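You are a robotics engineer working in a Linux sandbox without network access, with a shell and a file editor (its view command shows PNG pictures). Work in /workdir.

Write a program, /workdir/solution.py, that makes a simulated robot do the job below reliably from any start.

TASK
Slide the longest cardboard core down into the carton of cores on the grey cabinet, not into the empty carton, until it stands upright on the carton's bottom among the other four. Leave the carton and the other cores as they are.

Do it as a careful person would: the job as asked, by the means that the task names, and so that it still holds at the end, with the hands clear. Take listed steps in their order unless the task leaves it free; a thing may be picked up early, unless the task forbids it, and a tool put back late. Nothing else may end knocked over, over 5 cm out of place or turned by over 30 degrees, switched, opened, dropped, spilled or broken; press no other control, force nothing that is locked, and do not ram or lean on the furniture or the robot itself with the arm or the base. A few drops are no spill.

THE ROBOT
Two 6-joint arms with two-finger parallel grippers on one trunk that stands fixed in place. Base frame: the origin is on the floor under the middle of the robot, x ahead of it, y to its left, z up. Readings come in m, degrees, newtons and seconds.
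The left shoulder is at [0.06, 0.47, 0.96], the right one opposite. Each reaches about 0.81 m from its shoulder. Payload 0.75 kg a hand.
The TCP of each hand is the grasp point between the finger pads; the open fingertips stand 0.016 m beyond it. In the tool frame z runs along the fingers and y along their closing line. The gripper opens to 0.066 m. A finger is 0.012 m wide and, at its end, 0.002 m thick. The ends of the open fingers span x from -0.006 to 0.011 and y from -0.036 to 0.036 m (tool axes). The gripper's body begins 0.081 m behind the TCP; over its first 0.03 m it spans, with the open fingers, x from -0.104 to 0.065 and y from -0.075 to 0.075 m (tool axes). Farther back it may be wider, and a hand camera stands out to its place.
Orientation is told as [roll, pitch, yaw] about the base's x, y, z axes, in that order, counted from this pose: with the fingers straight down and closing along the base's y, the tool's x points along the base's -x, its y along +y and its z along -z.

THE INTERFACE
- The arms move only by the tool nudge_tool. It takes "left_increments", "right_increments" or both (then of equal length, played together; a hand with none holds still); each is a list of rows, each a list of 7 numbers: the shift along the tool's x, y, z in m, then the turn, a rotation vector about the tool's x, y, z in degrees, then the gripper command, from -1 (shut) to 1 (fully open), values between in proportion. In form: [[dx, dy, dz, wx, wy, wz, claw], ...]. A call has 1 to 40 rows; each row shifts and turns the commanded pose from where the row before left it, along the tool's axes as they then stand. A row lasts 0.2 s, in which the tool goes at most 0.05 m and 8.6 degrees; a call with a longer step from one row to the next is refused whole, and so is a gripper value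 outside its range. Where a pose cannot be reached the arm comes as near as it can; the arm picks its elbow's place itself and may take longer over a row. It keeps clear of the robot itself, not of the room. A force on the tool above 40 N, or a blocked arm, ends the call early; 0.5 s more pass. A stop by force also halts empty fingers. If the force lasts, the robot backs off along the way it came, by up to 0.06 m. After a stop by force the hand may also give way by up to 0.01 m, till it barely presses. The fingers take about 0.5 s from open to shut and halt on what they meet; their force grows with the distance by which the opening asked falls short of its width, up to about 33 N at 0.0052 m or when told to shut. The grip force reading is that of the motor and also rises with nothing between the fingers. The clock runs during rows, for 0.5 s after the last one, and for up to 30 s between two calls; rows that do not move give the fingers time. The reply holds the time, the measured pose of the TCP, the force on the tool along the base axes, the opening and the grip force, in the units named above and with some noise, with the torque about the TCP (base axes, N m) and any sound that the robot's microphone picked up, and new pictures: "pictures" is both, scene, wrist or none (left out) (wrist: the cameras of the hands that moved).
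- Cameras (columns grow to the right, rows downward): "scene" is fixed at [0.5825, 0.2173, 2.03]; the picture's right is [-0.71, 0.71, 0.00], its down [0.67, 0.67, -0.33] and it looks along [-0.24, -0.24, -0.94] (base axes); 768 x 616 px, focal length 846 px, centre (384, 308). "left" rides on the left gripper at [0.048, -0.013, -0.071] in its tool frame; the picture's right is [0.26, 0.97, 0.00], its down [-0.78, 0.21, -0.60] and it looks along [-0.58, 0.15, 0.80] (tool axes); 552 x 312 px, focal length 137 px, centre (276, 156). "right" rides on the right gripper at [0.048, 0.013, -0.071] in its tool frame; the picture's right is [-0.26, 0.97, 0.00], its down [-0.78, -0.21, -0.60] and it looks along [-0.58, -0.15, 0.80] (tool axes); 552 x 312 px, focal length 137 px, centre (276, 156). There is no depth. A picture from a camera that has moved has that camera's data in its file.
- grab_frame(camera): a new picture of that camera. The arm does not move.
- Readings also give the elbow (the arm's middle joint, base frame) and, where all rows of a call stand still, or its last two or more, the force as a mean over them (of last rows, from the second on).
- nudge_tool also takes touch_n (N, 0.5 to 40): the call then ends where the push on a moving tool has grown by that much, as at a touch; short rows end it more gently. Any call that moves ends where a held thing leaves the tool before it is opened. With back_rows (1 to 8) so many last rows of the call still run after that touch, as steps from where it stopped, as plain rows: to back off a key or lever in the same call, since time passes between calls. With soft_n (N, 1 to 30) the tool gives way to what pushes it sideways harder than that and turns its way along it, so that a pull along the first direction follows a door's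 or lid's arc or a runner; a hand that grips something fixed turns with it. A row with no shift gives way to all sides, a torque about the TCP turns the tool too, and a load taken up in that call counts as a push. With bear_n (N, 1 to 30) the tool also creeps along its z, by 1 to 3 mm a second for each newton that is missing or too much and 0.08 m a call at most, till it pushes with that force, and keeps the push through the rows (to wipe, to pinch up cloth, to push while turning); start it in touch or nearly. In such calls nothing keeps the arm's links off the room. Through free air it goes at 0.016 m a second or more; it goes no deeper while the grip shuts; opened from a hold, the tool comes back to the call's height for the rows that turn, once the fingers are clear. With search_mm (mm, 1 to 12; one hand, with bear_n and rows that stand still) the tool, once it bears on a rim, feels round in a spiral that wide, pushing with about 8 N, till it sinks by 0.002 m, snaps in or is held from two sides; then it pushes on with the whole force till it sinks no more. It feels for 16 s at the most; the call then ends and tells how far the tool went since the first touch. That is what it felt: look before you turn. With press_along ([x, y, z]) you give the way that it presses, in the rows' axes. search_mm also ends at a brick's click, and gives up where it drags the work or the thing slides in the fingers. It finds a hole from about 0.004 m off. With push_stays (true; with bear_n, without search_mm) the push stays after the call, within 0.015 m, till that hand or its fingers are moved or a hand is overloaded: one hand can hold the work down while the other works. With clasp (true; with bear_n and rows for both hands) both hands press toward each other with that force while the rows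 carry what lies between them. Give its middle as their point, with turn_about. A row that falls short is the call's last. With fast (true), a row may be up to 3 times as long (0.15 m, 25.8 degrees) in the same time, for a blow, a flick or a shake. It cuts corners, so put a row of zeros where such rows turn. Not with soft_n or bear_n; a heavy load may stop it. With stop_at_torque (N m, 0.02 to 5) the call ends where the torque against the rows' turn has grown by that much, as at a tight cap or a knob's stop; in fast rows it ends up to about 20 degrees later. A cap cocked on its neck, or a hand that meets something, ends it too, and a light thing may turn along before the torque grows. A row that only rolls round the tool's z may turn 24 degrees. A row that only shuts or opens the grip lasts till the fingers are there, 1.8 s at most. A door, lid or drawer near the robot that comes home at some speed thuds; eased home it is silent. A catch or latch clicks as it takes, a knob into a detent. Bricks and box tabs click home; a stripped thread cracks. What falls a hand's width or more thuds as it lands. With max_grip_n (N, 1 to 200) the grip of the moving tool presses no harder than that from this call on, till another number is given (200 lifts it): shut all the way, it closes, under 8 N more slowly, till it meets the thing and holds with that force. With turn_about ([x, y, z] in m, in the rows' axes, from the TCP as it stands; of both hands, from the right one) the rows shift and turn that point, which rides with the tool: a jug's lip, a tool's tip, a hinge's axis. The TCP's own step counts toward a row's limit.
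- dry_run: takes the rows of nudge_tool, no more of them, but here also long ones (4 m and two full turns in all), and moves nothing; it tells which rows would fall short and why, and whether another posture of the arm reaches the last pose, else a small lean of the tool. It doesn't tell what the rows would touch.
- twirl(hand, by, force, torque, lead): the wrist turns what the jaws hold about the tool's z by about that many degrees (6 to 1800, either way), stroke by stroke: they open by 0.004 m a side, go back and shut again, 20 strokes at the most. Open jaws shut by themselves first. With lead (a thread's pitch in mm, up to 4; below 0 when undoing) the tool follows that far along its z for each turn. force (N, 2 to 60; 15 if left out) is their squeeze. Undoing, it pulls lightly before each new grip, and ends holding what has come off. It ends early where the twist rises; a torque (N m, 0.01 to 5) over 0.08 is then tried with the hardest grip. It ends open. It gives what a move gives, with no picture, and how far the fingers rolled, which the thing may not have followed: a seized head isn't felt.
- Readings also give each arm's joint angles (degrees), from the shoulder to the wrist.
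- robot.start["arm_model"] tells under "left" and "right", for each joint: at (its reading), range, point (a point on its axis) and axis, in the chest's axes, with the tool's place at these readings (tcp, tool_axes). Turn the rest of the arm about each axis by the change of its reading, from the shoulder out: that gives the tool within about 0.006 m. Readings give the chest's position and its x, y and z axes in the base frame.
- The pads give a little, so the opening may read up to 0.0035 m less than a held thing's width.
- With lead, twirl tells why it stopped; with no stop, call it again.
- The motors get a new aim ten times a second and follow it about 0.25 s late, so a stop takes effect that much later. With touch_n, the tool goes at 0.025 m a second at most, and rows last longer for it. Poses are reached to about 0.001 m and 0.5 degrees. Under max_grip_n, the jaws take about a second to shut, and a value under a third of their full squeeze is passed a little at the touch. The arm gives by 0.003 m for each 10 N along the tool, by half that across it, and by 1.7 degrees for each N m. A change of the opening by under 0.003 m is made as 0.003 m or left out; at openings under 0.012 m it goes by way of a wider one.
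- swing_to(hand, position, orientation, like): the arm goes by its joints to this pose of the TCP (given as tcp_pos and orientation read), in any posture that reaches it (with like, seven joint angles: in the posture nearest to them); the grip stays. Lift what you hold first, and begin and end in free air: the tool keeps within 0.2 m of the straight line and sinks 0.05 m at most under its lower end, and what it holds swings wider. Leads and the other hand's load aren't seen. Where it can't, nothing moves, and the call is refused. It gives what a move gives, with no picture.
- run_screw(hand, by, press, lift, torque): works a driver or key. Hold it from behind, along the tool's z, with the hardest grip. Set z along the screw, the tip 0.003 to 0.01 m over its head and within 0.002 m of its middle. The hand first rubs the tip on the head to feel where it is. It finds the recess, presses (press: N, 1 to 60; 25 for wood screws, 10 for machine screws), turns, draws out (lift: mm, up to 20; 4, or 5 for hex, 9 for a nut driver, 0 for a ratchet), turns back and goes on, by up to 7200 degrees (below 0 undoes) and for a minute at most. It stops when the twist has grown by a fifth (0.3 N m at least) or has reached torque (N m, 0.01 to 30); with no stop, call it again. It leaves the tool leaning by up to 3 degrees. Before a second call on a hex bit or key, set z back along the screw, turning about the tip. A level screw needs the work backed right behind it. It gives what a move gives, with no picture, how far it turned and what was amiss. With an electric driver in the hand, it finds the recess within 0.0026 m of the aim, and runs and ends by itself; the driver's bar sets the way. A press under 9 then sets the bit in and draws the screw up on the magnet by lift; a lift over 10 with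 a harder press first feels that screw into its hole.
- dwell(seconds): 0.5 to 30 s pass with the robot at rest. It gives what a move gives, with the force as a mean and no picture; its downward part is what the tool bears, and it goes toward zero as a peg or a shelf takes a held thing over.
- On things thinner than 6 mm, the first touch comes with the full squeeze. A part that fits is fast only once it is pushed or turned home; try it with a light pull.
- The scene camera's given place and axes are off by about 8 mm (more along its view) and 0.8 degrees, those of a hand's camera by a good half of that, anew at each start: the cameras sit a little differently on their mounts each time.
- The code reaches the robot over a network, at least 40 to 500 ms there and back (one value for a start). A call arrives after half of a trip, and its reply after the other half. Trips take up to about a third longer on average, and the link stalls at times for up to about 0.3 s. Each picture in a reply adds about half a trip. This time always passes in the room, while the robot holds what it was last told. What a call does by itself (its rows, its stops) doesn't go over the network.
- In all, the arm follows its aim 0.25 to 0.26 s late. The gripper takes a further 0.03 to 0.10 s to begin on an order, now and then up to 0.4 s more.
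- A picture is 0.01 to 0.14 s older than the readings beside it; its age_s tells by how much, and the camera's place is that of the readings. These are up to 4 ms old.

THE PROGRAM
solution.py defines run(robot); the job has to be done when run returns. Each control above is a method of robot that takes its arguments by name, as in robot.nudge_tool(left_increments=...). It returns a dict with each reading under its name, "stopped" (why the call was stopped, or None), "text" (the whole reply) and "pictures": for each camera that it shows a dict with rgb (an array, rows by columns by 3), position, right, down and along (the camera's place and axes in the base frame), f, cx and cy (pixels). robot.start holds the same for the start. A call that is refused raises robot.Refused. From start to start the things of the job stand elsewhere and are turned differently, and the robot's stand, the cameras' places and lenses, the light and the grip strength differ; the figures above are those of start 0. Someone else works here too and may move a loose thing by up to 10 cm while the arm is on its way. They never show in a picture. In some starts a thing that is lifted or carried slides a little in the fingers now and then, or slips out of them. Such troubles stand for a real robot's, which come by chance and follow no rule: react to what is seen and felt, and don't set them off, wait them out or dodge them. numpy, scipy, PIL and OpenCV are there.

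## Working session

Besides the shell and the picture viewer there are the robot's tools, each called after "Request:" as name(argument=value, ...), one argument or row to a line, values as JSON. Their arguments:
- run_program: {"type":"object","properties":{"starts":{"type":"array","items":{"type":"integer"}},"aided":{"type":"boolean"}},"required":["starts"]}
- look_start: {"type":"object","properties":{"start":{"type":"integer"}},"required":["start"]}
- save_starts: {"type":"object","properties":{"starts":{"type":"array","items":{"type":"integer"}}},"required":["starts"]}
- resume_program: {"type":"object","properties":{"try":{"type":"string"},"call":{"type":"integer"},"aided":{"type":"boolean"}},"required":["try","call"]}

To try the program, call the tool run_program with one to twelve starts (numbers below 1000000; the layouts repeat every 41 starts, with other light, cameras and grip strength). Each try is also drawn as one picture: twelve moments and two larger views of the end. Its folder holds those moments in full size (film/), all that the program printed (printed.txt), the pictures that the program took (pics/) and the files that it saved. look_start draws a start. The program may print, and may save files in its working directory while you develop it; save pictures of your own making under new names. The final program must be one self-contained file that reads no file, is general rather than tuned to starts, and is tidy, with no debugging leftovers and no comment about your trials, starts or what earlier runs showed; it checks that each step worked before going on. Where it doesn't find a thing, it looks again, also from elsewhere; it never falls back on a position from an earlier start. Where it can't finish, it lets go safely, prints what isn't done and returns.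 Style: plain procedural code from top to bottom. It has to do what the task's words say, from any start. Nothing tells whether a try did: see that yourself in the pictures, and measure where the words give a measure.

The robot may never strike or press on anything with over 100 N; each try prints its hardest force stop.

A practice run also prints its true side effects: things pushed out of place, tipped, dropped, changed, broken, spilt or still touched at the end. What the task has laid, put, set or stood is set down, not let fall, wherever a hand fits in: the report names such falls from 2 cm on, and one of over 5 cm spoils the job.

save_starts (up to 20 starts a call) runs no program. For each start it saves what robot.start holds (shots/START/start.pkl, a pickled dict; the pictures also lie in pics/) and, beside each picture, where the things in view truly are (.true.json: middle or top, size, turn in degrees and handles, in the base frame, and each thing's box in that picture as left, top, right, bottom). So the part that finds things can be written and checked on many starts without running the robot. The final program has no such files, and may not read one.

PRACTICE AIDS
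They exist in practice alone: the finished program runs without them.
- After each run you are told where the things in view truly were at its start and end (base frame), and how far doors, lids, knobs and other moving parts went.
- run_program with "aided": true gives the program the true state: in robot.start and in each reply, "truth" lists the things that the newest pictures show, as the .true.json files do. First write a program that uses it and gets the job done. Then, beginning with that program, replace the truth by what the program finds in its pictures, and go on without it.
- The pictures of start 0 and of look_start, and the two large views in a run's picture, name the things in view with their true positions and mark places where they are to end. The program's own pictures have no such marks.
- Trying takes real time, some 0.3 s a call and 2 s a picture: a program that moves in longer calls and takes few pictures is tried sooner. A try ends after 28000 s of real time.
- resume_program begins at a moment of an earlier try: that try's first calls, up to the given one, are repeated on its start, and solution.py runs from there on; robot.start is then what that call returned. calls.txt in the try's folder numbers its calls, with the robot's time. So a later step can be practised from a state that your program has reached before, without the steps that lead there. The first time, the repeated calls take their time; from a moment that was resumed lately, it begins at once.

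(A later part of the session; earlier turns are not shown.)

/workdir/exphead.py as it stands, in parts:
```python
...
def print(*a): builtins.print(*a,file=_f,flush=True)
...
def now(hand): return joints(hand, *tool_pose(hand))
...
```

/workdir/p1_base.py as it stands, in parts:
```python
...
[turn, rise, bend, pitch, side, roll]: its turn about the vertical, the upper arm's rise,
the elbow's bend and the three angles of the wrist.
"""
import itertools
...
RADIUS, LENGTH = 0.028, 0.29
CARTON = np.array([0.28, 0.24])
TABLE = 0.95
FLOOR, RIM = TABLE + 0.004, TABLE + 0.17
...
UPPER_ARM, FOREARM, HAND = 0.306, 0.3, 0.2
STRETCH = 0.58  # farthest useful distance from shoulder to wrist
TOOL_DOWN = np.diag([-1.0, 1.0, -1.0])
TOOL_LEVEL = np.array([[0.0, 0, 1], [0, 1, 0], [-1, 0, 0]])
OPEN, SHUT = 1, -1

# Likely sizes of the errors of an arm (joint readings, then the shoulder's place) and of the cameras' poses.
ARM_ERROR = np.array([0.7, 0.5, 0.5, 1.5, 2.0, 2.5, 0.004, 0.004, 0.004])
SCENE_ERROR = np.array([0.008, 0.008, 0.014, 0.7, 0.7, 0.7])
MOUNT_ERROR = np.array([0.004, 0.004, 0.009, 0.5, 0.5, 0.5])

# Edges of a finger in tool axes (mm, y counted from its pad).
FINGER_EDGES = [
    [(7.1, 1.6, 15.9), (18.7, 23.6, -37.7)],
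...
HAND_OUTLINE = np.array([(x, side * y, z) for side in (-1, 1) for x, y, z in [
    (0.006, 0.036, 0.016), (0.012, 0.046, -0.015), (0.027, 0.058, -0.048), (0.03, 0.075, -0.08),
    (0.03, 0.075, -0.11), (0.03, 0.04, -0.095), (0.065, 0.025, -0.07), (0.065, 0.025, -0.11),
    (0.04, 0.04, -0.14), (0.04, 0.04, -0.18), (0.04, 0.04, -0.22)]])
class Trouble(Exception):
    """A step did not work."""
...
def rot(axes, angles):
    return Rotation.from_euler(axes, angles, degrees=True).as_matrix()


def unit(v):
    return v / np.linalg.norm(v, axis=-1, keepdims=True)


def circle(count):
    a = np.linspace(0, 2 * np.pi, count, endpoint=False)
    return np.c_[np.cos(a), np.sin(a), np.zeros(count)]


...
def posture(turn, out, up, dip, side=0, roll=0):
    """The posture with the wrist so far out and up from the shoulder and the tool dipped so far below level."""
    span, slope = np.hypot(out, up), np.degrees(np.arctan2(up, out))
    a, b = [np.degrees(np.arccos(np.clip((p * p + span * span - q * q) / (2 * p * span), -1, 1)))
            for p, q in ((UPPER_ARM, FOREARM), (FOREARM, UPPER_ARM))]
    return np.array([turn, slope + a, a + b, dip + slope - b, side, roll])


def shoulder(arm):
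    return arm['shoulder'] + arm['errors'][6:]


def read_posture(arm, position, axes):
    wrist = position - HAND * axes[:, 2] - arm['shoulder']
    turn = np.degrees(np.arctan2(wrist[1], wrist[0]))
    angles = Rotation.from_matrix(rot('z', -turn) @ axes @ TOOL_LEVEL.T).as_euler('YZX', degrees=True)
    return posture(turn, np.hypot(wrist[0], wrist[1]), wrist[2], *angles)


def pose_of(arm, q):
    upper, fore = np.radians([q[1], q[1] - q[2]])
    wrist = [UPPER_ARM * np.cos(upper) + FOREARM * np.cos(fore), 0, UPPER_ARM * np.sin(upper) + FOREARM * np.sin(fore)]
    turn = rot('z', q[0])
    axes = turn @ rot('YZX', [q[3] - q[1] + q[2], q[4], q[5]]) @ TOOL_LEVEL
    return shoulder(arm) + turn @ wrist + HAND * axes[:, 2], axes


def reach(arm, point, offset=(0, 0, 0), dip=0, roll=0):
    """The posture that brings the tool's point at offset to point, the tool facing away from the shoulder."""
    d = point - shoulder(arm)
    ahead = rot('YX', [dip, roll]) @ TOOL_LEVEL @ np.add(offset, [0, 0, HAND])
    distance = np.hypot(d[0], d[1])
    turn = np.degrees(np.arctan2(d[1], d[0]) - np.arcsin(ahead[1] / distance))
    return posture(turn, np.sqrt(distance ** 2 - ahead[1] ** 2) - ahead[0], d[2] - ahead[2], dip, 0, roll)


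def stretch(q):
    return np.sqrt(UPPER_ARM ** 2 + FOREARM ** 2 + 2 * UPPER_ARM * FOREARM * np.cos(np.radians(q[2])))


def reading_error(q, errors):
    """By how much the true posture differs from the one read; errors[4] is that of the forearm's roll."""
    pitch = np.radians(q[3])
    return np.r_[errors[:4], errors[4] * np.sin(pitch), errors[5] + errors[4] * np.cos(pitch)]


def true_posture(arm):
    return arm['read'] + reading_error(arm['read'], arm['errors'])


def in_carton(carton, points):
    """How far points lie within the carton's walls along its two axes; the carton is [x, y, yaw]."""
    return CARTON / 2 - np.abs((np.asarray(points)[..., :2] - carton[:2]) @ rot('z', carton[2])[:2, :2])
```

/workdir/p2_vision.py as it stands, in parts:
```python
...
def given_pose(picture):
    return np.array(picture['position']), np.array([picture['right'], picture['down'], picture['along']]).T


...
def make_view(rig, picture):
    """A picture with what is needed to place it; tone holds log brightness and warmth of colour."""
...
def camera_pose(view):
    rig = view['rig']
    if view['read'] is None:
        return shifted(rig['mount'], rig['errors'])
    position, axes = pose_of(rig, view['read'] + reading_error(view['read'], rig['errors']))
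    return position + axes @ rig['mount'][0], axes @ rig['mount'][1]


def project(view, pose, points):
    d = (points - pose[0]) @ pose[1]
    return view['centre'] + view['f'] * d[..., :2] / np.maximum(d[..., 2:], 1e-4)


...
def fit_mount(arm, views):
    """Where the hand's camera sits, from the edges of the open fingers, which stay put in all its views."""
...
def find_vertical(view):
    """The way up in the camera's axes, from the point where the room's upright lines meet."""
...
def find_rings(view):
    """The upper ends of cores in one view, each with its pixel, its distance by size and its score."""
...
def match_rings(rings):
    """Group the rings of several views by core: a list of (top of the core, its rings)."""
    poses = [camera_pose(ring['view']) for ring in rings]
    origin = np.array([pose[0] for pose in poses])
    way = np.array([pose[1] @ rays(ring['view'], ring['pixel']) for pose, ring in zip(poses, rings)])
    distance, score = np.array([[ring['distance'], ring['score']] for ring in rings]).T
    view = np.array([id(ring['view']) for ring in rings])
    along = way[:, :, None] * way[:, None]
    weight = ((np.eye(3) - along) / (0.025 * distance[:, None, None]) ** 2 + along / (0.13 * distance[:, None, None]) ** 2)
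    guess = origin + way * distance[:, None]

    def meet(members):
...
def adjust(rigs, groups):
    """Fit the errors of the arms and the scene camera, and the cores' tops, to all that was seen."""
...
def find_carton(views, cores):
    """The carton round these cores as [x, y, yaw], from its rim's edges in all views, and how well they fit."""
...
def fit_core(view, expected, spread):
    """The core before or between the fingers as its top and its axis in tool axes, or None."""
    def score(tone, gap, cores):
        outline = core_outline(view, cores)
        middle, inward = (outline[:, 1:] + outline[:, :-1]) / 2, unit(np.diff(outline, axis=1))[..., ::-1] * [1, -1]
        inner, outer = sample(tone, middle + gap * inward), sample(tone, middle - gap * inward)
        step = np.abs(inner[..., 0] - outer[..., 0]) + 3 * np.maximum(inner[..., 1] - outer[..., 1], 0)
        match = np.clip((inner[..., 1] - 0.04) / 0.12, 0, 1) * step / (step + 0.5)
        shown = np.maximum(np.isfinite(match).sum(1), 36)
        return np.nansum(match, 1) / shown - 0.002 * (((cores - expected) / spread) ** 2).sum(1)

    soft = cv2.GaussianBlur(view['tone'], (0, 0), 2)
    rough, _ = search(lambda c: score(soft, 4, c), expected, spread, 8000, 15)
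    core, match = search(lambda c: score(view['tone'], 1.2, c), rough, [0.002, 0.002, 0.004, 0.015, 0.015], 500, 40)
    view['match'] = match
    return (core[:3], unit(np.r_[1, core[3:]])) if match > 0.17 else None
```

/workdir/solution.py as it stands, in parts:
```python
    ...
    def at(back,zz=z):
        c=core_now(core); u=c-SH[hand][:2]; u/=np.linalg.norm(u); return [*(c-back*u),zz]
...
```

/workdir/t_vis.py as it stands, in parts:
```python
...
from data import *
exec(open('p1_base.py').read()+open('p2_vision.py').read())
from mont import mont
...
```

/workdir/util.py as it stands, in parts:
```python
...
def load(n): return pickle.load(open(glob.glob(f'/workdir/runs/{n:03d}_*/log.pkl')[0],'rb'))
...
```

```bash
cd /workdir && python3 - <<'EOF'
s=open('p1_base.py').read()
s=s.replace('''OPEN, SHUT = 1, -1
''','''OPEN, SHUT = 1, -1
TCP, UP = np.zeros(3), np.array([0, 0, 1.0])

# The core is taken from the side, this far below its top and this far behind the TCP.
OVERHANG, DEPTH = 0.04, 0.004
GRIP_FORCE = 22
FRESH_HOLD = {'foot': np.array([LENGTH - OVERHANG, 0, -DEPTH]), 'axis': np.array([1.0, 0, 0])}
MARGIN = 0.012  # least gap kept to the carton and the other cores
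''')
s=s.replace("def reach(arm, point, offset=(0, 0, 0), dip=0, roll=0):","def reach(arm, station, offset=TCP):")
s=s.replace('''    """The posture that brings the tool's point at offset to point, the tool facing away from the shoulder."""
    d = point - shoulder(arm)
''','''    """The posture that brings the tool's point at offset to a station, the tool facing away from the shoulder."""
    d, dip, roll = station[:3] - shoulder(arm), station[3], station[4]
''')
s=s.replace("np.add(offset, [0, 0, HAND])","(offset + [0, 0, HAND])")
s=s.replace('''the elbow's bend and the three angles of the wrist.
''','''the elbow's bend and the three angles of the wrist. A station is [x, y, z, dip, roll]:
a place for some point of the tool, with the tool's dip below level and its roll.
''')
open('p1_base.py','w').write(s)
EOF
cat > p3_motion.py <<'EOF'
# ---------------------------------------------------------------- planning

def route(arm, stations, offset, step):
    """Postures that take the tool's point at offset straight from station to station."""
    path = []
    for a, b in zip(stations, stations[1:]):
        count = int(np.ceil(max(np.linalg.norm((b - a)[:3]) / step, np.abs(b - a)[3:].max() / 2.5, 1)))
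        path += [reach(arm, station, offset) for station in np.linspace(a, b, count + 1)[1:]]
    return path


def gap(points, scene):
    """The distance of each point from the carton's walls and from the cores in it."""
    within = in_carton(scene['carton'], points)
    beside = np.maximum(within.min(1), np.linalg.norm(np.minimum(within, 0), axis=1))
    walls = np.hypot(beside, np.maximum(points[:, 2] - RIM, 0))
    d = points[:, None] - scene['cores']
    beside = np.hypot(d[..., 0], d[..., 1]) - RADIUS
    cores = np.where(d[..., 2] > 0, np.hypot(np.maximum(beside, 0), d[..., 2]), beside)
    return np.minimum(walls, cores.min(1))


def arm_gap(arm, q, scene):
    position, axes = pose_of(arm, q)
    elbow = shoulder(arm) + rot('ZY', [q[0], -q[1]]) @ [UPPER_ARM, 0, 0]
    forearm = np.linspace(position - HAND * axes[:, 2], elbow, 8)
    return min(gap(position + HAND_OUTLINE @ axes.T, scene).min(), gap(forearm, scene).min() - 0.025)


def load_gap(arm, q, hold, scene):
    position, axes = pose_of(arm, q)
    skin = np.vstack([hold['foot'] - hold['axis'] * up + RADIUS * circle(16)[:, ::-1] for up in (0, 0.05, 0.1, 0.15, 0.2)])
    return gap(position + skin @ axes.T, scene).min()


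def before(arm, top, standoff, higher=0):
    """The station of the level tool so far short of its grip on the core with this top."""
    inward = unit((shoulder(arm) - top) * [1, 1, 0])
    return np.r_[top + standoff * inward + (higher - OVERHANG) * UP, 0, 0]


def carrying(arm, point, hold):
    """The station with the held core's foot at point and the core as upright as the arm's reach allows."""
    axis = hold['axis']
    dip, roll = np.degrees([np.arcsin(axis[2]), -np.arctan2(axis[1], axis[0])])
    for lean in range(25):
        station = np.r_[point, dip - lean, roll]
        if stretch(reach(arm, station, hold['foot'])) <= STRETCH:
            break
    return station


def plan_approach(arm, top, scene):
    """Two stations, above and in front of the core, from which the open hand gets round it; or None."""
    room = np.linalg.norm((top - shoulder(arm))[:2]) - HAND - 0.06
    for standoff in np.minimum([0.13, 0.11, 0.09, 0.07], room):
        stations = [before(arm, top, standoff + 0.02, 0.14), before(arm, top, standoff)]
        path = route(arm, stations + [before(arm, top, -DEPTH)], TCP, 0.02)
        if all(stretch(q) < STRETCH + 0.008 and arm_gap(arm, q, scene) > MARGIN for q in path):
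            return stations
    return None


def way_is_clear(arm, points, hold, scene):
    """Whether the held core's foot can go through these points; it may start closer to things than the margin."""
    stations = [carrying(arm, point, hold) for point in points]
    margin = min(MARGIN, load_gap(arm, reach(arm, stations[0], hold['foot']), hold, scene) - 0.003)
    return all(stretch(q) < STRETCH + 0.006 and arm_gap(arm, q, scene) > MARGIN and load_gap(arm, q, hold, scene) > margin
               for q in route(arm, stations, hold['foot'], 0.015))


def best_place(arm, hold, scene):
    """A free spot on the carton's bottom, near its middle, where the hand has room to let go; or None."""
    best = (-1, None)
    for shift in itertools.product(np.linspace(-0.07, 0.07, 15), repeat=2):
        place = np.r_[scene['carton'][:2] + shift, FLOOR]
        station = carrying(arm, place, hold)
        if station[3] < np.degrees(np.arcsin(hold['axis'][2])) - 0.5:
            continue
        q = reach(arm, station, hold['foot'])
        leaving = route(arm, way_out(arm, q)[:2], TCP, 0.025)
        room = min(load_gap(arm, q, hold, scene) - 0.008, *[arm_gap(arm, p, scene) for p in [q] + leaving])
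        value = min(room, 0.025) - 0.15 * np.hypot(*shift)
        if room > MARGIN and value > best[0]:
            best = (value, place)
    return best[1]


def way_out(arm, q):
    """Stations that take the open hand from this posture back and up, clear of the core it stood at."""
    position = pose_of(arm, q)[0]
    back, dip = rot('z', q[0]) @ [-1, 0, 0], q[3] - q[1] + q[2]
    return [np.r_[position + back * a + UP * b, dip, q[5]] for a, b in ((0, 0), (0.05, 0.04), (0.11, 0.15))]


def plan_insertion(arm, start, hold, scene):
    """The cheapest way for the core's foot from start over a wall to the carton's bottom: (cost, points)."""
    best, place = (np.inf, None), best_place(arm, hold, scene)
    if place is None:
        return best
    high, middle = RIM + 0.03, scene['carton'][:2]
    upright = carrying(arm, place, hold)[3]
    heights = [z for z in np.arange(FLOOR + 0.03, high, 0.01) if carrying(arm, [*place[:2], z], hold)[3] == upright]
    above = np.r_[place[:2], max(heights, default=FLOOR + 0.03)]
    directions = rot('z', scene['carton'][2])[:2, :2].T
    for k, side, along in itertools.product((0, 1), (-1, 1), np.linspace(-1, 1, 5)):
        gate = middle + side * CARTON[k] / 2 * directions[k] + along * (CARTON[1 - k] / 2 - 0.06) * directions[1 - k]
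        outer, inner = [np.r_[gate + side * by * directions[k], high] for by in (0.06, -0.06)]
        points = [start, outer, inner, above, place]
        lean = max(upright - carrying(arm, point, hold)[3] for point in points)
        cost = np.linalg.norm(np.diff(points, axis=0), axis=1).sum() + 0.03 * lean + 5 * np.linalg.norm(place[:2] - middle)
        if cost < best[0] and way_is_clear(arm, points, hold, scene):
            best = (cost, points[1:])
    return best


def choose(arms, scene):
    """The arm that takes the core, and the spot where it stands it for the other arm (None: into the carton)."""
    top, best = scene['top'], (np.inf, None, None)
    start = np.r_[top[:2], TABLE + LIFT]
    for arm, other in (arms, arms[::-1]):
        if plan_approach(arm, top, scene) is None:
            continue
        options = [(plan_insertion(arm, start, FRESH_HOLD, scene)[0], arm, None)]
        for spot in spots_beside(scene):
            lifted = spot + LIFT * UP
            if plan_approach(other, spot + LENGTH * UP, scene) and way_is_clear(arm, [start, lifted, spot], FRESH_HOLD, scene):
                options.append((plan_insertion(other, lifted, FRESH_HOLD, scene)[0] + 0.45, arm, spot))
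        best = min([best] + options, key=lambda option: option[0])
    if best[1] is None:
        raise Trouble('no arm can bring the core into the carton from where it stands')
    return best[1:]


def spots_beside(scene):
    """Places on the cabinet between the core and the carton, close to the carton."""
    carton = scene['carton']
    for corner in itertools.product((-1, 1), repeat=2):
        inside = carton[:2] + rot('z', carton[2])[:2, :2] @ ((CARTON / 2 - 0.04) * corner)
        line = np.linspace(inside, scene['top'][:2], 50)
        free = line[in_carton(carton, line).min(1) < -RADIUS - 0.035]
        if len(free):
            yield np.r_[free[0], TABLE]


# ---------------------------------------------------------------- moving

def note(arm, reply):
    name = arm['name']
    arm['read'] = read_posture(arm, np.array(reply[name + '_tcp_pos']), rot('xyz', reply[name + '_orientation']) @ TOOL_DOWN)
    arm['width'] = reply[name + '_grip_width']


def play(q):
    """By how much each joint lags behind its order."""
    out = UPPER_ARM * np.cos(np.radians(q[1])) + FOREARM * np.cos(np.radians(q[1] - q[2]))
    return np.array([0.1, 2 * max(out, 0.2), 0.4, 0.2, 0, 0])


def orders_for(arm, path):
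    """The postures to order so that the arm truly follows the path, in steps no longer than a row."""
    last = arm['read'].copy()
    last[0] += (last[4] - arm['aim'][4]) * HAND / np.linalg.norm((pose_of(arm, last)[0] - shoulder(arm))[:2])
    last[4:] = arm['aim'][4:]
    trim = arm['aim'] - last - play(last) * arm['way']
    orders = [arm['aim']]
    for q in path:
        q = q - reading_error(q, arm['errors'])
        change, shift = q - last, np.linalg.norm(pose_of(arm, q)[0] - pose_of(arm, last)[0])
        turn = np.abs([change[0], change[3] - change[1] + change[2], change[4], change[5]]).sum()
        way = np.where(np.abs(change) > 0.02, np.sign(change), arm['way'])
        if (way != arm['way'])[1:3].any():
            orders.append(last + trim + play(last) * way)
        count = int(np.ceil(max(shift / 0.03, turn / 7, np.abs(change[1:3]).max() / 4, 1)))
        orders += [p + trim + play(p) * way for p in np.linspace(last, q, count + 1)[1:]]
        last, arm['way'] = q, way
    return orders


def follow(robot, arm, path, tries=2):
    """Move through true postures and come to rest; after a stop, try once more from there."""
    for _ in range(tries):
        orders = orders_for(arm, path)
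        poses = [pose_of(arm, q) for q in orders + orders[-1:] * 2]
        rows = [[*((b[0] - a[0]) @ a[1]), *Rotation.from_matrix(a[1].T @ b[1]).as_rotvec(degrees=True),
                 SHUT if arm['hold'] else OPEN] for a, b in zip(poses, poses[1:])]
        for i in range(0, len(rows), 40):
            reply = robot.nudge_tool(**{arm['name'] + '_increments': np.array(rows[i:i + 40]).tolist()})
            note(arm, reply)
            stopped = reply['stopped'] or 'out of reach' in reply['text']
            if stopped:
                break
        arm['aim'], arm['way'] = (arm['read'], np.zeros(6)) if stopped else (orders[-1], arm['way'])
        if arm['hold'] and arm['width'] < 1.4 * RADIUS:
            arm['hold'] = None
            raise Trouble('the core slipped out of the fingers')
        if not stopped:
            return
        path = path[np.abs(path - true_posture(arm)).sum(1).argmin():]
    raise Trouble('the %s arm was stopped' % arm['name'])


def present(arm, offset=TCP):
    """The station at which the tool's point at offset is now."""
    q = true_posture(arm)
    position, axes = pose_of(arm, q)
    return np.r_[position + axes @ offset, q[3] - q[1] + q[2], q[5]]


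def glide(robot, arm, stations, step, offset=TCP, tries=2):
    follow(robot, arm, route(arm, [present(arm, offset)] + stations, offset, step), tries)


def set_fingers(robot, arm, claw):
    rows = [[0, 0, 0, 0, 0, 0, claw]] * 3
    note(arm, robot.nudge_tool(**{arm['name'] + '_increments': rows}, max_grip_n=GRIP_FORCE))


def look(robot, rig):
    reply = robot.grab_frame(camera=rig['name'])
    if 'read' in rig:
        note(rig, reply)
    return make_view(rig, reply['pictures'][rig['name']])


EOF
sed -i "s/^MARGIN = 0.012/LIFT = 0.035  # height of the first lift\nMARGIN = 0.012/" p1_base.py
cat > t_plan.py <<'EOF'
exec(open('p1_base.py').read()+open('p3_motion.py').read())
import json,time,sys
arms=[dict(name=n,shoulder=np.array([.06,y,.96]),errors=np.zeros(9)) for n,y in (('left',.47),('right',-.47))]
def layout(i):
    t=json.load(open(f'shots/{i}/pics/000_scene.true.json'))['things']
    core=np.array([a for a in t if a['name']=='cardboard core' and a['size'][2]>0.28][0]['centre'][:2])
    c=min([a for a in t if a['name']=='cardboard core' and abs(a['size'][2]-0.265)<.001],key=lambda a:a['centre'][1])['centre']; box=(c[0],c[1]+.1)
    return dict(top=np.r_[core,1.24],carton=np.array([*box,90.]),cores=np.array([[box[0]+u,box[1]+v,FLOOR+l] for u,v,l in ((0,-.1,.265),(.08,-.05,.24),(.08,.02,.265),(.08,.09,.24))]))
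if __name__=='__main__':
  for i in range(28):
    sc=layout(i); t0=time.time(); out=[]
    for arm in arms:
        a=plan_approach(arm,sc['top'],sc)
        if a is None: out.append(arm['name']+' no pick'); continue
        c,w=plan_insertion(arm,np.r_[sc['top'][:2],TABLE+LIFT],FRESH_HOLD,sc)
        out.append(f"{arm['name']} so {np.linalg.norm((a[1][:2]-sc['top'][:2])):.2f} "+('none' if w is None else f"cost {c:.2f} tilt {[int(-carrying(arm,p,FRESH_HOLD)[3]) for p in w]} off {((w[-1][:2]-sc['carton'][:2])*100).round()}"))
    t1=time.time()
    try: arm,spot=choose(arms,sc); r=f"{arm['name']} {None if spot is None else (spot[:2]-sc['carton'][:2]).round(2)}"
    except Trouble as e: r=str(e)
    print(i,sc['carton'][:2].round(2),(sc['top'][:2]-sc['carton'][:2]).round(2),*out,'=>',r,f'{time.time()-t1:.1f}s')
EOF
python3 t_plan.py
```

```text
0 [ 0.44 -0.18] [0.06 0.3 ] left so 0.13 cost 1.06 tilt [0, 11, 3, 0] off [-3.  2.] right so 0.13 cost 0.99 tilt [4, 0, 0, 0] off [-4.  4.] => right None 1.4s
1 [ 0.51 -0.23] [-0.09  0.35] left so 0.13 none right so 0.13 cost 0.84 tilt [2, 0, 0, 0] off [-3.  2.] => right None 2.0s
2 [ 0.46 -0.11] [0.04 0.27] left so 0.13 cost 0.74 tilt [0, 4, 1, 0] off [-1. -1.] right no pick => left None 0.8s
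3 [ 0.56 -0.22] [-0.15  0.29] left so 0.13 none right so 0.13 cost 0.77 tilt [0, 0, 0, 0] off [-2.  1.] => right None 2.2s
4 [ 0.51 -0.11] [-0.1   0.22] left so 0.13 cost 0.86 tilt [0, 8, 2, 0] off [-2.  1.] right so 0.13 cost 1.23 tilt [14, 2, 0, 0] off [-4.  4.] => left None 2.5s
5 [ 0.56 -0.15] [0.07 0.2 ] left so 0.13 cost 1.40 tilt [5, 16, 2, 0] off [-5.  6.] right no pick => left None 0.2s
6 [ 0.56 -0.1 ] [-0.11  0.2 ] left so 0.13 cost 1.13 tilt [1, 11, 1, 0] off [-1.  6.] right so 0.13 cost 1.32 tilt [19, 7, 0, 0] off [-4.  1.] => left None 0.5s
7 [ 0.46 -0.07] [0.03 0.3 ] left so 0.13 cost 0.67 tilt [0, 1, 0, 0] off [-1. -1.] right no pick => left None 0.8s
8 [ 0.51 -0.1 ] [0.14 0.26] left so 0.13 cost 0.91 tilt [0, 7, 2, 0] off [-2.  0.] right no pick => left None 0.2s
9 [ 0.49 -0.13] [-0.05  0.37] left so 0.13 cost 0.95 tilt [0, 9, 3, 0] off [-2.  1.] right no pick => left None 1.3s
10 [ 0.46 -0.22] [-0.02  0.32] left so 0.13 cost 1.39 tilt [3, 16, 2, 0] off [-5.  6.] right so 0.13 cost 0.75 tilt [0, 0, 0, 0] off [-3.  1.] => right None 2.4s
11 [ 0.46 -0.2 ] [0.01 0.3 ] left so 0.13 cost 1.26 tilt [2, 14, 3, 0] off [-4.  5.] right so 0.13 cost 0.83 tilt [1, 0, 0, 0] off [-4.  2.] => right None 1.8s
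12 [ 0.46 -0.23] [-0.04  0.33] left so 0.13 cost 1.47 tilt [4, 17, 2, 0] off [-5.  7.] right so 0.13 cost 0.75 tilt [0, 0, 0, 0] off [-3.  1.] => right None 2.4s
13 [ 0.51 -0.24] [-0.13  0.2 ] left so 0.13 none right so 0.13 cost 0.77 tilt [1, 0, 0, 0] off [-3.  2.] => right None 2.0s
14 [ 0.56 -0.2 ] [-0.1   0.32] left so 0.13 none right so 0.13 cost 1.06 tilt [10, 0, 0, 0] off [-3.  1.] => right None 1.9s
15 [ 0.51 -0.19] [0.04 0.23] left so 0.13 cost 1.38 tilt [4, 16, 3, 0] off [-5.  6.] right so 0.13 cost 0.92 tilt [6, 0, 0, 0] off [-3.  1.] => right None 2.0s
16 [ 0.56 -0.13] [0.05 0.27] left so 0.13 cost 1.27 tilt [3, 14, 2, 0] off [-4.  5.] right no pick => left None 0.2s
17 [ 0.46 -0.19] [0.02 0.34] left so 0.13 cost 1.21 tilt [0, 13, 2, 0] off [-2.  5.] right no pick => left None 0.7s
18 [ 0.51 -0.06] [0.01 0.23] left so 0.13 cost 0.69 tilt [0, 3, 0, 0] off [-1. -1.] right no pick => left None 0.3s
19 [ 0.51 -0.16] [-0.14  0.25] left so 0.13 cost 1.17 tilt [1, 13, 3, 0] off [-2.  5.] right so 0.13 cost 0.83 tilt [0, 0, 0, 0] off [-4.  1.] => right None 2.5s
20 [ 0.56 -0.06] [0.06 0.31] left so 0.13 cost 0.83 tilt [0, 7, 3, 0] off [-1.  0.] right no pick => left None 0.2s
21 [ 0.46 -0.18] [-0.1   0.37] left so 0.13 cost 1.18 tilt [0, 12, 2, 0] off [-1.  5.] right so 0.13 cost 0.95 tilt [3, 0, 0, 0] off [-4.  1.] => right None 2.2s
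22 [ 0.51 -0.11] [-0.04  0.21] left so 0.13 cost 0.85 tilt [0, 8, 3, 0] off [-2.  0.] right so 0.13 cost 1.22 tilt [14, 2, 0, 0] off [-4.  4.] => left None 2.1s
23 [ 0.56 -0.05] [-0.04  0.29] left so 0.13 cost 0.79 tilt [0, 6, 3, 0] off [-1. -1.] right no pick => left None 0.2s
24 [ 0.51 -0.2 ] [-0.02  0.34] left so 0.13 cost 1.51 tilt [5, 18, 3, 0] off [-5.  7.] right no pick => left [-0.05  0.2 ] 1.2s
25 [ 0.44 -0.18] [0.02 0.23] left so 0.13 cost 1.00 tilt [0, 10, 2, 0] off [-3.  2.] right so 0.13 cost 0.89 tilt [2, 0, 0, 0] off [-4.  4.] => right None 1.8s
26 [ 0.51 -0.22] [-0.14  0.24] left so 0.13 none right so 0.13 cost 0.77 tilt [0, 0, 0, 0] off [-3.  1.] => right None 2.0s
27 [ 0.56 -0.29] [-0.07  0.33] left so 0.13 none right so 0.13 cost 0.74 tilt [1, 0, 0, 0] off [-2.  0.] => right None 2.0s
```

```bash
cd /workdir && df -h . | tail -1 && cat > p4_job.py <<'EOF'
# ---------------------------------------------------------------- the job

def new_arm(robot, name):
    start = robot.start
    arm = {'name': name, 'shoulder': np.add(start['chest position'], start['arm_model'][name]['point'][1]),
           'inward': -1 if name == 'left' else 1, 'errors': np.zeros(9), 'likely': ARM_ERROR, 'levelled': [],
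           'way': np.zeros(6), 'hold': None}
    note(arm, start)
    position, axes = pose_of(arm, arm['read'])
    camera, camera_axes = given_pose(start['pictures'][name])
    arm['mount'] = arm['given mount'] = ((camera - position) @ axes, axes.T @ camera_axes)
    arm['aim'], arm['views'] = arm['read'], [make_view(arm, start['pictures'][name])]
    return arm


def raised(turn, dip=0, roll=0):
    """A posture with the hand well above the cores."""
    return posture(turn, 0.2, 0.5 + dip / 1000, dip, 0, roll)


def raise_arm(robot, arm):
    """Draw the hand back and up, and take two pictures of the room for the calibration."""
    q, inward = arm['read'], arm['inward']
    follow(robot, arm, [q + [0, 12, 0, 0, 0, 0], raised(q[0], 20, q[5]), raised(25 * inward)])
    arm['views'].append(look(robot, arm))
    follow(robot, arm, [raised(10 * inward, 0, 80 * inward)])
    arm['views'].append(look(robot, arm))


def calibrate(arm, views):
    arm['mount'] = fit_mount(arm, views) or arm['mount']
    for view in views:
        view['up'] = find_vertical(view)
    arm['levelled'] = [view for view in views if view['up'] is not None]


def survey(robot, arms, camera):
    """Look from above with both hands and the scene camera, till the carton and all five cores are found."""
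    rigs = arms + [camera]
    for more_turn, more_dip in ((0, 0), (8, -7), (-6, 7), (4, 0)):
        views = []
        for arm in arms:
            turns, dip = ((52, 37, 22), 32) if arm['name'] == 'left' else ((48, 28, 8), 36)
            for turn in turns:
                follow(robot, arm, [raised((turn + more_turn) * arm['inward'], dip + more_dip, 165 * arm['inward'])])
                views.append(look(robot, arm))
            if not arm['levelled']:
                calibrate(arm, arm['views'] + views[-3:])
        views.append(look(robot, camera))
        adjust(rigs, [])
        rings = [ring for view in views for ring in find_rings(view)]
        for _ in range(2):
            tops = adjust(rigs, match_rings(rings)[:5])
        if len(tops) < 5:
            continue
        tops = tops[np.argsort(tops[:, 2])]
        carton, match = find_carton(views, tops[:4])
        if match > 0.15 and in_carton(carton, tops[:4]).min() > RADIUS / 2:
            return {'carton': carton, 'cores': tops[:4], 'top': tops[4]}
    raise Trouble('the five cores and their carton were not all found')


def carton_has_moved(robot, rigs, scene):
    """Whether these cameras show ends of cores, but not where those in the carton were."""
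    rings = [ring for rig in rigs for ring in find_rings(look(robot, rig))]
    found = set()
    for ring in rings:
        view = ring['view']
        off = np.linalg.norm(project(view, camera_pose(view), scene['cores']) - ring['pixel'], axis=1)
        found.update(np.flatnonzero(off * ring['distance'] / view['f'] < 0.018))
    return len(rings) > 3 and len(found) < 2


def see_core(robot, arm, top, axis, spread):
    return fit_core(look(robot, arm), np.r_[top, axis[1:] / axis[0]], np.array(spread))


def take(robot, arm, scene):
    """Come at the core from the side, line the fingers up with it by the hand's camera, and grip it."""
    top, spread = scene['top'], [0.01, 0.03, 0.03, 0.02, 0.02]
    above, ahead = plan_approach(arm, top, scene)
    follow(robot, arm, [raised(reach(arm, above)[0]), reach(arm, above)])
    glide(robot, arm, [ahead], 0.02)
    for tolerance in (0.0015, 0.002, 0.002, 0.0025, 0.003, 0.004):
        position, axes = pose_of(arm, true_posture(arm))
        seen = see_core(robot, arm, (top - position) @ axes, -UP @ axes, spread)
        if seen is None or np.linalg.norm(position + axes @ seen[0] - top) > 0.025:
            raise Trouble('the core is not where it was seen')
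        top, spread = position + axes @ seen[0], [0.004, 0.012, 0.012, 0.02, 0.02]
        low, aside, away = seen[0] + OVERHANG * seen[1]
        if away < 0.06 and abs(aside) < tolerance and abs(low) < 3 * tolerance:
            break
        glide(robot, arm, [before(arm, top, 0.045)], 0.01)
    else:
        raise Trouble('the fingers did not line up with the core')
    glide(robot, arm, [before(arm, top, -DEPTH)], 0.008)
    set_fingers(robot, arm, SHUT)
    position, axes = pose_of(arm, true_posture(arm))
    seen = see_core(robot, arm, [-OVERHANG, 0, -DEPTH], -UP @ axes, [0.006, 0.003, 0.005, 0.04, 0.04])
    if seen is None or not 1.5 * RADIUS < arm['width'] < 2.15 * RADIUS:
        raise Trouble('the fingers did not get hold of the core')
    length = (TABLE - (position + axes @ seen[0])[2]) / (axes @ seen[1])[2]
    arm['hold'] = {'top': seen[0], 'axis': seen[1], 'length': length, 'foot': seen[0] + length * seen[1]}


def move_foot(robot, arm, point, step):
    """Carry the core's foot to a point, then see how the core lies in the fingers."""
    hold = arm['hold']
    glide(robot, arm, [carrying(arm, point, hold)], step, hold['foot'])
    seen = see_core(robot, arm, hold['top'], hold['axis'], [0.012, 0.003, 0.005, 0.05, 0.05])
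    if seen is not None:
        hold.update(top=seen[0], axis=seen[1], foot=seen[0] + hold['length'] * seen[1])


def set_down(robot, arm, place):
    """Lower the core upright till its foot stands at the place."""
    hold = arm['hold']
    move_foot(robot, arm, place + 0.018 * UP, 0.006)
    for height in (0.007, 0, -0.001):
        if present(arm, hold['foot'])[2] > place[2] + height + 0.002:
            glide(robot, arm, [carrying(arm, place + height * UP, hold)], 0.003, hold['foot'])


def carry(robot, arm, watchers, scene, spot):
    """Lift the core and stand it in the carton, or at the spot; where that can't be done, put it back."""
    home = present(arm, arm['hold']['foot'])[:3]
    passed = [home + LIFT * UP]
    try:
        move_foot(robot, arm, passed[0], 0.005)
        if -arm['hold']['top'][0] < 0.5 * OVERHANG:
            raise Trouble('the core slid in the fingers')
        if carton_has_moved(robot, watchers, scene):
            raise Trouble('the carton is not where it was seen')
        way = plan_insertion(arm, passed[0], arm['hold'], scene)[1] if spot is None else [spot + LIFT * UP, spot]
        if way is None:
            raise Trouble('there is no clear way with the core held like this')
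        for point in way[:-1]:
            move_foot(robot, arm, point, 0.012)
            passed.append(point)
        set_down(robot, arm, way[-1])
        return way[-1]
    except Trouble:
        if arm['hold']:
            for point in passed[::-1]:
                move_foot(robot, arm, point, 0.012)
            set_down(robot, arm, home)
        raise


def withdraw(robot, arm):
    """Open the fingers and take the hand back and up."""
    arm['hold'] = None
    set_fingers(robot, arm, OPEN)
    q = true_posture(arm)
    if present(arm)[2] < TABLE + LENGTH + 0.08:
        glide(robot, arm, way_out(arm, q)[1:], 0.012)
    follow(robot, arm, [raised(q[0])])


def run(robot):
    arms = [new_arm(robot, name) for name in ('left', 'right')]
    camera = {'name': 'scene', 'mount': given_pose(robot.start['pictures']['scene']),
              'errors': np.zeros(6), 'likely': SCENE_ERROR, 'levelled': []}
    try:
        for arm in arms:
            raise_arm(robot, arm)
        scene, place = survey(robot, arms, camera), None
        for _ in range(6):
            arm, spot = choose(arms, scene)
            try:
                take(robot, arm, scene)
                place = carry(robot, arm, [rig for rig in arms + [camera] if rig is not arm], scene, spot)
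            except Trouble as trouble:
                print('Looking again:', trouble)
            withdraw(robot, arm)
            scene = survey(robot, arms, camera)
            if in_carton(scene['carton'], scene['top']).min() > 0:
                break
        else:
            raise Trouble('it is still outside the carton')
        if place is None or np.linalg.norm(scene['top'] - place - LENGTH * UP) > 0.03:
            raise Trouble('it is in the carton, but was not seen to stand upright')
        print('Done: the longest core stands upright in the carton with the other four.')
    except (Trouble, robot.Refused) as trouble:
        print('Not done: the longest core does not stand in the carton:', trouble)
EOF
cat > dbg.py <<'EOF'


# ================= dev only
import pickle, builtins, time, traceback
_f = open('out.txt', 'w'); _LOG = []; _T = {}
np.set_printoptions(precision=1, suppress=True, linewidth=200)
def _p(*a): builtins.print(*a, file=_f, flush=True)
def print(*a): builtins.print(*a); _p('##', *a)
def _core():
    return _T.get('core')
class _Proxy:
    def __init__(s, r): s.r = r; s.start = r.start; s.Refused = r.Refused; s.keep('start', {}, r.start)
    def keep(s, n, k, r):
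        c = dict(r); c['pictures'] = {a: {**p, 'rgb': cv2.imencode('.png', p['rgb'])[1]} for a, p in (r.get('pictures') or {}).items()}
        _LOG.append((n, k, c)); _T['r'] = r
        if r.get('pictures'): _T['core'] = None
        for a in r.get('truth') or []:
            if a['name'] == 'cardboard core' and a['size'][2] > .28 and r.get('pictures'):
                _T['core'] = a
                if 'last' in _T and np.linalg.norm(np.subtract(_T['last'], a['centre'])) > .015 and min(r['left_grip_width'], r['right_grip_width']) > .06 and not _T.get('held'): _p('!! core moved', _T['last'], a['centre'], a['tilt'], 't', r['clock'])
                _T['last'] = a['centre']; _T['held'] = min(r['left_grip_width'], r['right_grip_width']) < .06
            if a['name'] == 'tube carton':
                if 'box' in _T and np.linalg.norm(_T['box'] - a['centre'][:2]) > .002: _p('!! carton moved', _T['box'] * 1000, a['centre'])
                _T['box'] = np.array(a['centre'][:2])
        if r['stopped'] or 'out of reach' in r['text']: _p('!! STOP', len(_LOG) - 1, r['stopped'], [l for l in r['text'].split('\n') if not l.startswith(('left_', 'right_', 'chest', 'clock'))])
        if 'sound' in r['text'] or 'thud' in r['text']: _p('!! sound', [l for l in r['text'].split('\n') if 'sound' in l or 'thud' in l])
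    def __getattr__(s, n):
        def call(**k):
            r = getattr(s.r, n)(**k); s.keep(n, k, r); return r
        return call
def _wrap(name, after):
    f = globals()[name]
    def g(*a, **k):
        out = f(*a, **k); after(out, *a); return out
    globals()[name] = g
def _follow(out, robot, arm, path, *a):
    q = true_posture(arm); e = rot('z', -q[0]) @ (pose_of(arm, q)[0] - pose_of(arm, path[-1])[0]) * 1000
    _p('  go', arm['name'][0], '#%d t%.0f' % (len(_LOG) - 1, _T['r']['clock']), 'z%.3f' % pose_of(arm, q)[0][2], 'err', e.round(), 'F%.0f' % np.linalg.norm(_T['r'][arm['name'] + '_ft_force']), 'w%.4f' % arm['width'], 's%.3f' % stretch(q))
def _see(out, robot, arm, top, *a):
    if out is None: return _p('  see None', _T.get('match'))
    p, R = pose_of(arm, true_posture(arm)); c = _core(); s = ''
    if c: s = 'true-mid %s tilt %s zfoot %.3f' % ((R.T @ (c['centre'] - p) - out[0] - .145 * out[1]) * 1000, c['tilt'], c['foot_top_z'][0])
    _p('  see', out[0] * 1000, np.degrees(out[1][1:]), 'm%.2f' % _T['match'], 'worldtilt %.1f' % np.degrees(np.arccos(-(R @ out[1])[2])), s)
def _survey(out, robot, arms, cam):
    _p('survey top', out['top'].round(3).tolist(), 'carton', out['carton'].round(3).tolist(), 'true', _T.get('last'), _T.get('box', np.zeros(2)).tolist(), 't', _T['r']['clock'])
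    _p('   cores', *[((c - [*out['carton'][:2], FLOOR]) * 1000).round() for c in out['cores'][np.argsort(out['cores'][:, 1])]])
    for a in arms: _p('   ', a['name'], a['errors'] * ([1] * 6 + [1000] * 3), len(a['levelled']), (a['mount'][0] - a['given mount'][0]) * 1000)
_search = search
def search(*a, **k):
    out = _search(*a, **k); _T['match'] = out[1]; return out
_wrap('follow', _follow); _wrap('see_core', _see); _wrap('survey', _survey)
_wrap('fit_mount', lambda o, arm, v: _p('  mount', arm['name'], 'm%.2f' % _T['match']))
_wrap('match_rings', lambda o, r: _p('  rings', len(r), [len(g[1]) for g in o]))
_wrap('find_carton', lambda o, *a: _p('  carton match %.2f' % o[1]))
_wrap('choose', lambda o, *a: _p('choose', o[0]['name'], o[1]))
_wrap('carton_has_moved', lambda o, *a: _p('  moved', o))
_wrap('set_down', lambda o, robot, arm, place: _p('set_down', place.round(3).tolist(), 'foot err', (present(arm, arm['hold']['foot'])[:3] - place) * 1000, 'len %.3f' % arm['hold']['length'], *([_core()['centre'], _core()['tilt'], _core()['foot_top_z']] if robot.start.get('truth') and look(robot, arm) and _core() else [])))
_run = run
def run(robot):
    t0 = time.time()
    try: _run(_Proxy(robot))
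    except Exception: _p(traceback.format_exc()); raise
    finally: pickle.dump(_LOG, open('log.pkl', 'wb')); _p('real %.0f s, cpu %.0f s' % (time.time() - t0, time.process_time()))
EOF
python3 - <<'EOF'
s=open('/workdir/p2_vision.py').read()
s=s.replace("    view['match'] = match\n","")
s=s.replace('''    poses = [camera_pose(ring['view']) for ring in rings]
    origin''','''    if not rings:
        return []
    poses = [camera_pose(ring['view']) for ring in rings]
    origin''')
open('/workdir/p2_vision.py','w').write(s)
EOF
cat > build.sh <<'EOF'
#!/bin/bash
# build.sh [dev]
cd /workdir
python3 - "$@" <<'PY'
import sys
parts=[open(f).read().strip('\n') for f in ('p1_base.py','p2_vision.py','p3_motion.py','p4_job.py')]
s='\n\n\n'.join(parts)+'\n'
if sys.argv[1:]==['dev']: s+=open('dbg.py').read()
open('solution.py','w').write(s); compile(s,'solution.py','exec'); print(len(s.split('\n')),'lines')
PY
EOF
chmod +x build.sh; cp solution.py exp008.py; ./build.sh dev
```

```text
/dev/vda        252G  2.1G   80G   3% /
881 lines
```

Request:
run_program(
  starts=[2,12],
  aided=true,
)

```text
start 2: the program crashed; ended at 9 s after 2 calls; force stops 0; side effects: none; picture: runs/009_start2/film.png
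truly, at the start (base frame, m): cardboard core middle [0.505, 0.163, 1.095], turned -2.0 degrees; scrap carton top [0.46, -0.11, 0.954], turned 90.0 degrees; cardboard core middle [0.46, -0.21, 1.086], turned 90.0 degrees; cardboard core middle [0.54, -0.16, 1.074], turned 90.0 degrees; tube carton middle [0.46, -0.11, 1.035], turned 90.0 degrees
truly, at the end (base frame, m): cardboard core middle [0.505, 0.163, 1.095], turned -2.0 degrees; scrap carton top [0.46, -0.11, 0.954], turned 90.0 degrees; cardboard core middle [0.46, -0.21, 1.086], turned 90.0 degrees; cardboard core middle [0.54, -0.16, 1.074], turned 90.0 degrees; tube carton middle [0.46, -0.11, 1.035], turned 90.0 degrees
Traceback (most recent call last):
  File "solution.py", line 878, in run
    try: _run(_Proxy(robot))
         ~~~~^^^^^^^^^^^^^^^
  File "solution.py", line 798, in run
    raise_arm(robot, arm)
    ~~~~~~~~~^^^^^^^^^^^^
  File "solution.py", line 657, in raise_arm
    arm['views'].append(look(robot, arm))
                        ~~~~^^^^^^^^^^^^
  File "solution.py", line 627, in look
    reply = robot.grab_frame(camera=rig['name'])
  File "solution.py", line 846, in call
    r = getattr(s.r, n)(**k); s.keep(n, k, r); return r
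                              ~~~~~~^^^^^^^^^
  File "solution.py", line 838, in keep
    _T['last'] = a['centre']; _T['held'] = min(r['left_grip_width'], r['right_grip_width']) < .06
                                               ~^^^^^^^^^^^^^^^^^^^
KeyError: 'left_grip_width'

start 12: the program crashed; ended at 6 s after 2 calls; force stops 0; side effects: none; picture: runs/009_start12/film.png
truly, at the start (base frame, m): cardboard core middle [0.413, 0.1, 1.095], turned 43.0 degrees; tube carton middle [0.457, -0.23, 1.035], turned 90.0 degrees; cardboard core middle [0.457, -0.33, 1.086], turned 90.0 degrees; cardboard core middle [0.537, -0.14, 1.074], turned 90.0 degrees; cardboard core middle [0.537, -0.21, 1.086], turned 90.0 degrees; cardboard core middle [0.537, -0.28, 1.074], turned 90.0 degrees
truly, at the end (base frame, m): cardboard core middle [0.413, 0.1, 1.095], turned 43.0 degrees; tube carton middle [0.457, -0.23, 1.035], turned 90.0 degrees; cardboard core middle [0.457, -0.33, 1.086], turned 90.0 degrees; cardboard core middle [0.537, -0.14, 1.074], turned 90.0 degrees; cardboard core middle [0.537, -0.21, 1.086], turned 90.0 degrees; cardboard core middle [0.537, -0.28, 1.074], turned 90.0 degrees
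Traceback (most recent call last):
  File "solution.py", line 878, in run
    try: _run(_Proxy(robot))
         ~~~~^^^^^^^^^^^^^^^
  File "solution.py", line 798, in run
    raise_arm(robot, arm)
    ~~~~~~~~~^^^^^^^^^^^^
  File "solution.py", line 657, in raise_arm
    arm['views'].append(look(robot, arm))
                        ~~~~^^^^^^^^^^^^
  File "solution.py", line 627, in look
    reply = robot.grab_frame(camera=rig['name'])
  File "solution.py", line 846, in call
    r = getattr(s.r, n)(**k); s.keep(n, k, r); return r
                              ~~~~~~^^^^^^^^^
  File "solution.py", line 838, in keep
    _T['last'] = a['centre']; _T['held'] = min(r['left_grip_width'], r['right_grip_width']) < .06
                                               ~^^^^^^^^^^^^^^^^^^^
KeyError: 'left_grip_width'
```

```bash
cd /workdir && python3 - <<'EOF'
s=open('p3_motion.py').read()
old=s[s.index("def look(robot, rig):"):]
new='''def look(robot, rig):
    """A new view from the scene camera or from a hand at rest."""
    if 'read' not in rig:
        return make_view(rig, robot.grab_frame(camera='scene')['pictures']['scene'])
    rows = [[0, 0, 0, 0, 0, 0, SHUT if rig['hold'] else OPEN]]
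    reply = robot.nudge_tool(**{rig['name'] + '_increments': rows}, pictures='wrist')
    note(rig, reply)
    return make_view(rig, reply['pictures'][rig['name']])
'''
s=s.replace(old,new).replace("orders + orders[-1:] * 2]","orders + orders[-1:]]")
s=s.replace("SHUT if arm['hold'] else OPEN]","arm['claw']]").replace("SHUT if rig['hold'] else OPEN]","rig['claw']]")
s=s.replace("    rows = [[0, 0, 0, 0, 0, 0, claw]] * 3\n","    arm['claw'], rows = claw, [[0, 0, 0, 0, 0, 0, claw]] * 3\n")
open('p3_motion.py','w').write(s)
s=open('p4_job.py').read()
s=s.replace("'way': np.zeros(6), 'hold': None}","'way': np.zeros(6), 'claw': OPEN, 'hold': None}")
open('p4_job.py','w').write(s)
s=open('dbg.py').read()
s=s.replace("_LOG.append((n, k, c)); _T['r'] = r","_LOG.append((n, k, c)); r = _T['r'] = {**_T.get('r', {}), 'truth': None, 'pictures': None, **r}")
open('dbg.py','w').write(s)
EOF
./build.sh dev
```

```text
884 lines
```

Request:
run_program(
  starts=[2,12],
  aided=true,
)

```text
start 2: the program ran to its end; ended at 151 s after 64 calls; force stops 0; side effects: none; picture: runs/010_start2/film.png
truly, at the start (base frame, m): cardboard core middle [0.505, 0.163, 1.095], turned -2.0 degrees; scrap carton top [0.46, -0.11, 0.954], turned 90.0 degrees; cardboard core middle [0.46, -0.21, 1.086], turned 90.0 degrees; cardboard core middle [0.54, -0.16, 1.074], turned 90.0 degrees; tube carton middle [0.46, -0.11, 1.035], turned 90.0 degrees
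truly, at the end (base frame, m): cardboard core middle [0.447, -0.107, 1.099], turned -21.0 degrees; cardboard core middle [0.46, -0.21, 1.086], turned 90.0 degrees; cardboard core middle [0.54, -0.16, 1.074], turned 90.0 degrees
Done: the longest core stands upright in the carton with the other four.

start 12: the program ran to its end; ended at 141 s after 61 calls; force stops 0; side effects: none; picture: runs/010_start12/film.png
truly, at the start (base frame, m): cardboard core middle [0.413, 0.1, 1.095], turned 43.0 degrees; tube carton middle [0.457, -0.23, 1.035], turned 90.0 degrees; cardboard core middle [0.457, -0.33, 1.086], turned 90.0 degrees; cardboard core middle [0.537, -0.14, 1.074], turned 90.0 degrees; cardboard core middle [0.537, -0.21, 1.086], turned 90.0 degrees; cardboard core middle [0.537, -0.28, 1.074], turned 90.0 degrees
truly, at the end (base frame, m): cardboard core middle [0.428, -0.222, 1.099], turned 18.0 degrees; scrap carton top [0.457, -0.23, 0.954], turned 90.0 degrees; cardboard core middle [0.457, -0.33, 1.086], turned 90.0 degrees; cardboard core middle [0.537, -0.28, 1.074], turned 90.0 degrees; cardboard core middle [0.537, -0.21, 1.086], turned 90.0 degrees; tube carton middle [0.457, -0.23, 1.035], turned 90.0 degrees; cardboard core middle [0.537, -0.14, 1.074], turned 90.0 degrees
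Done: the longest core stands upright in the carton with the other four.
```

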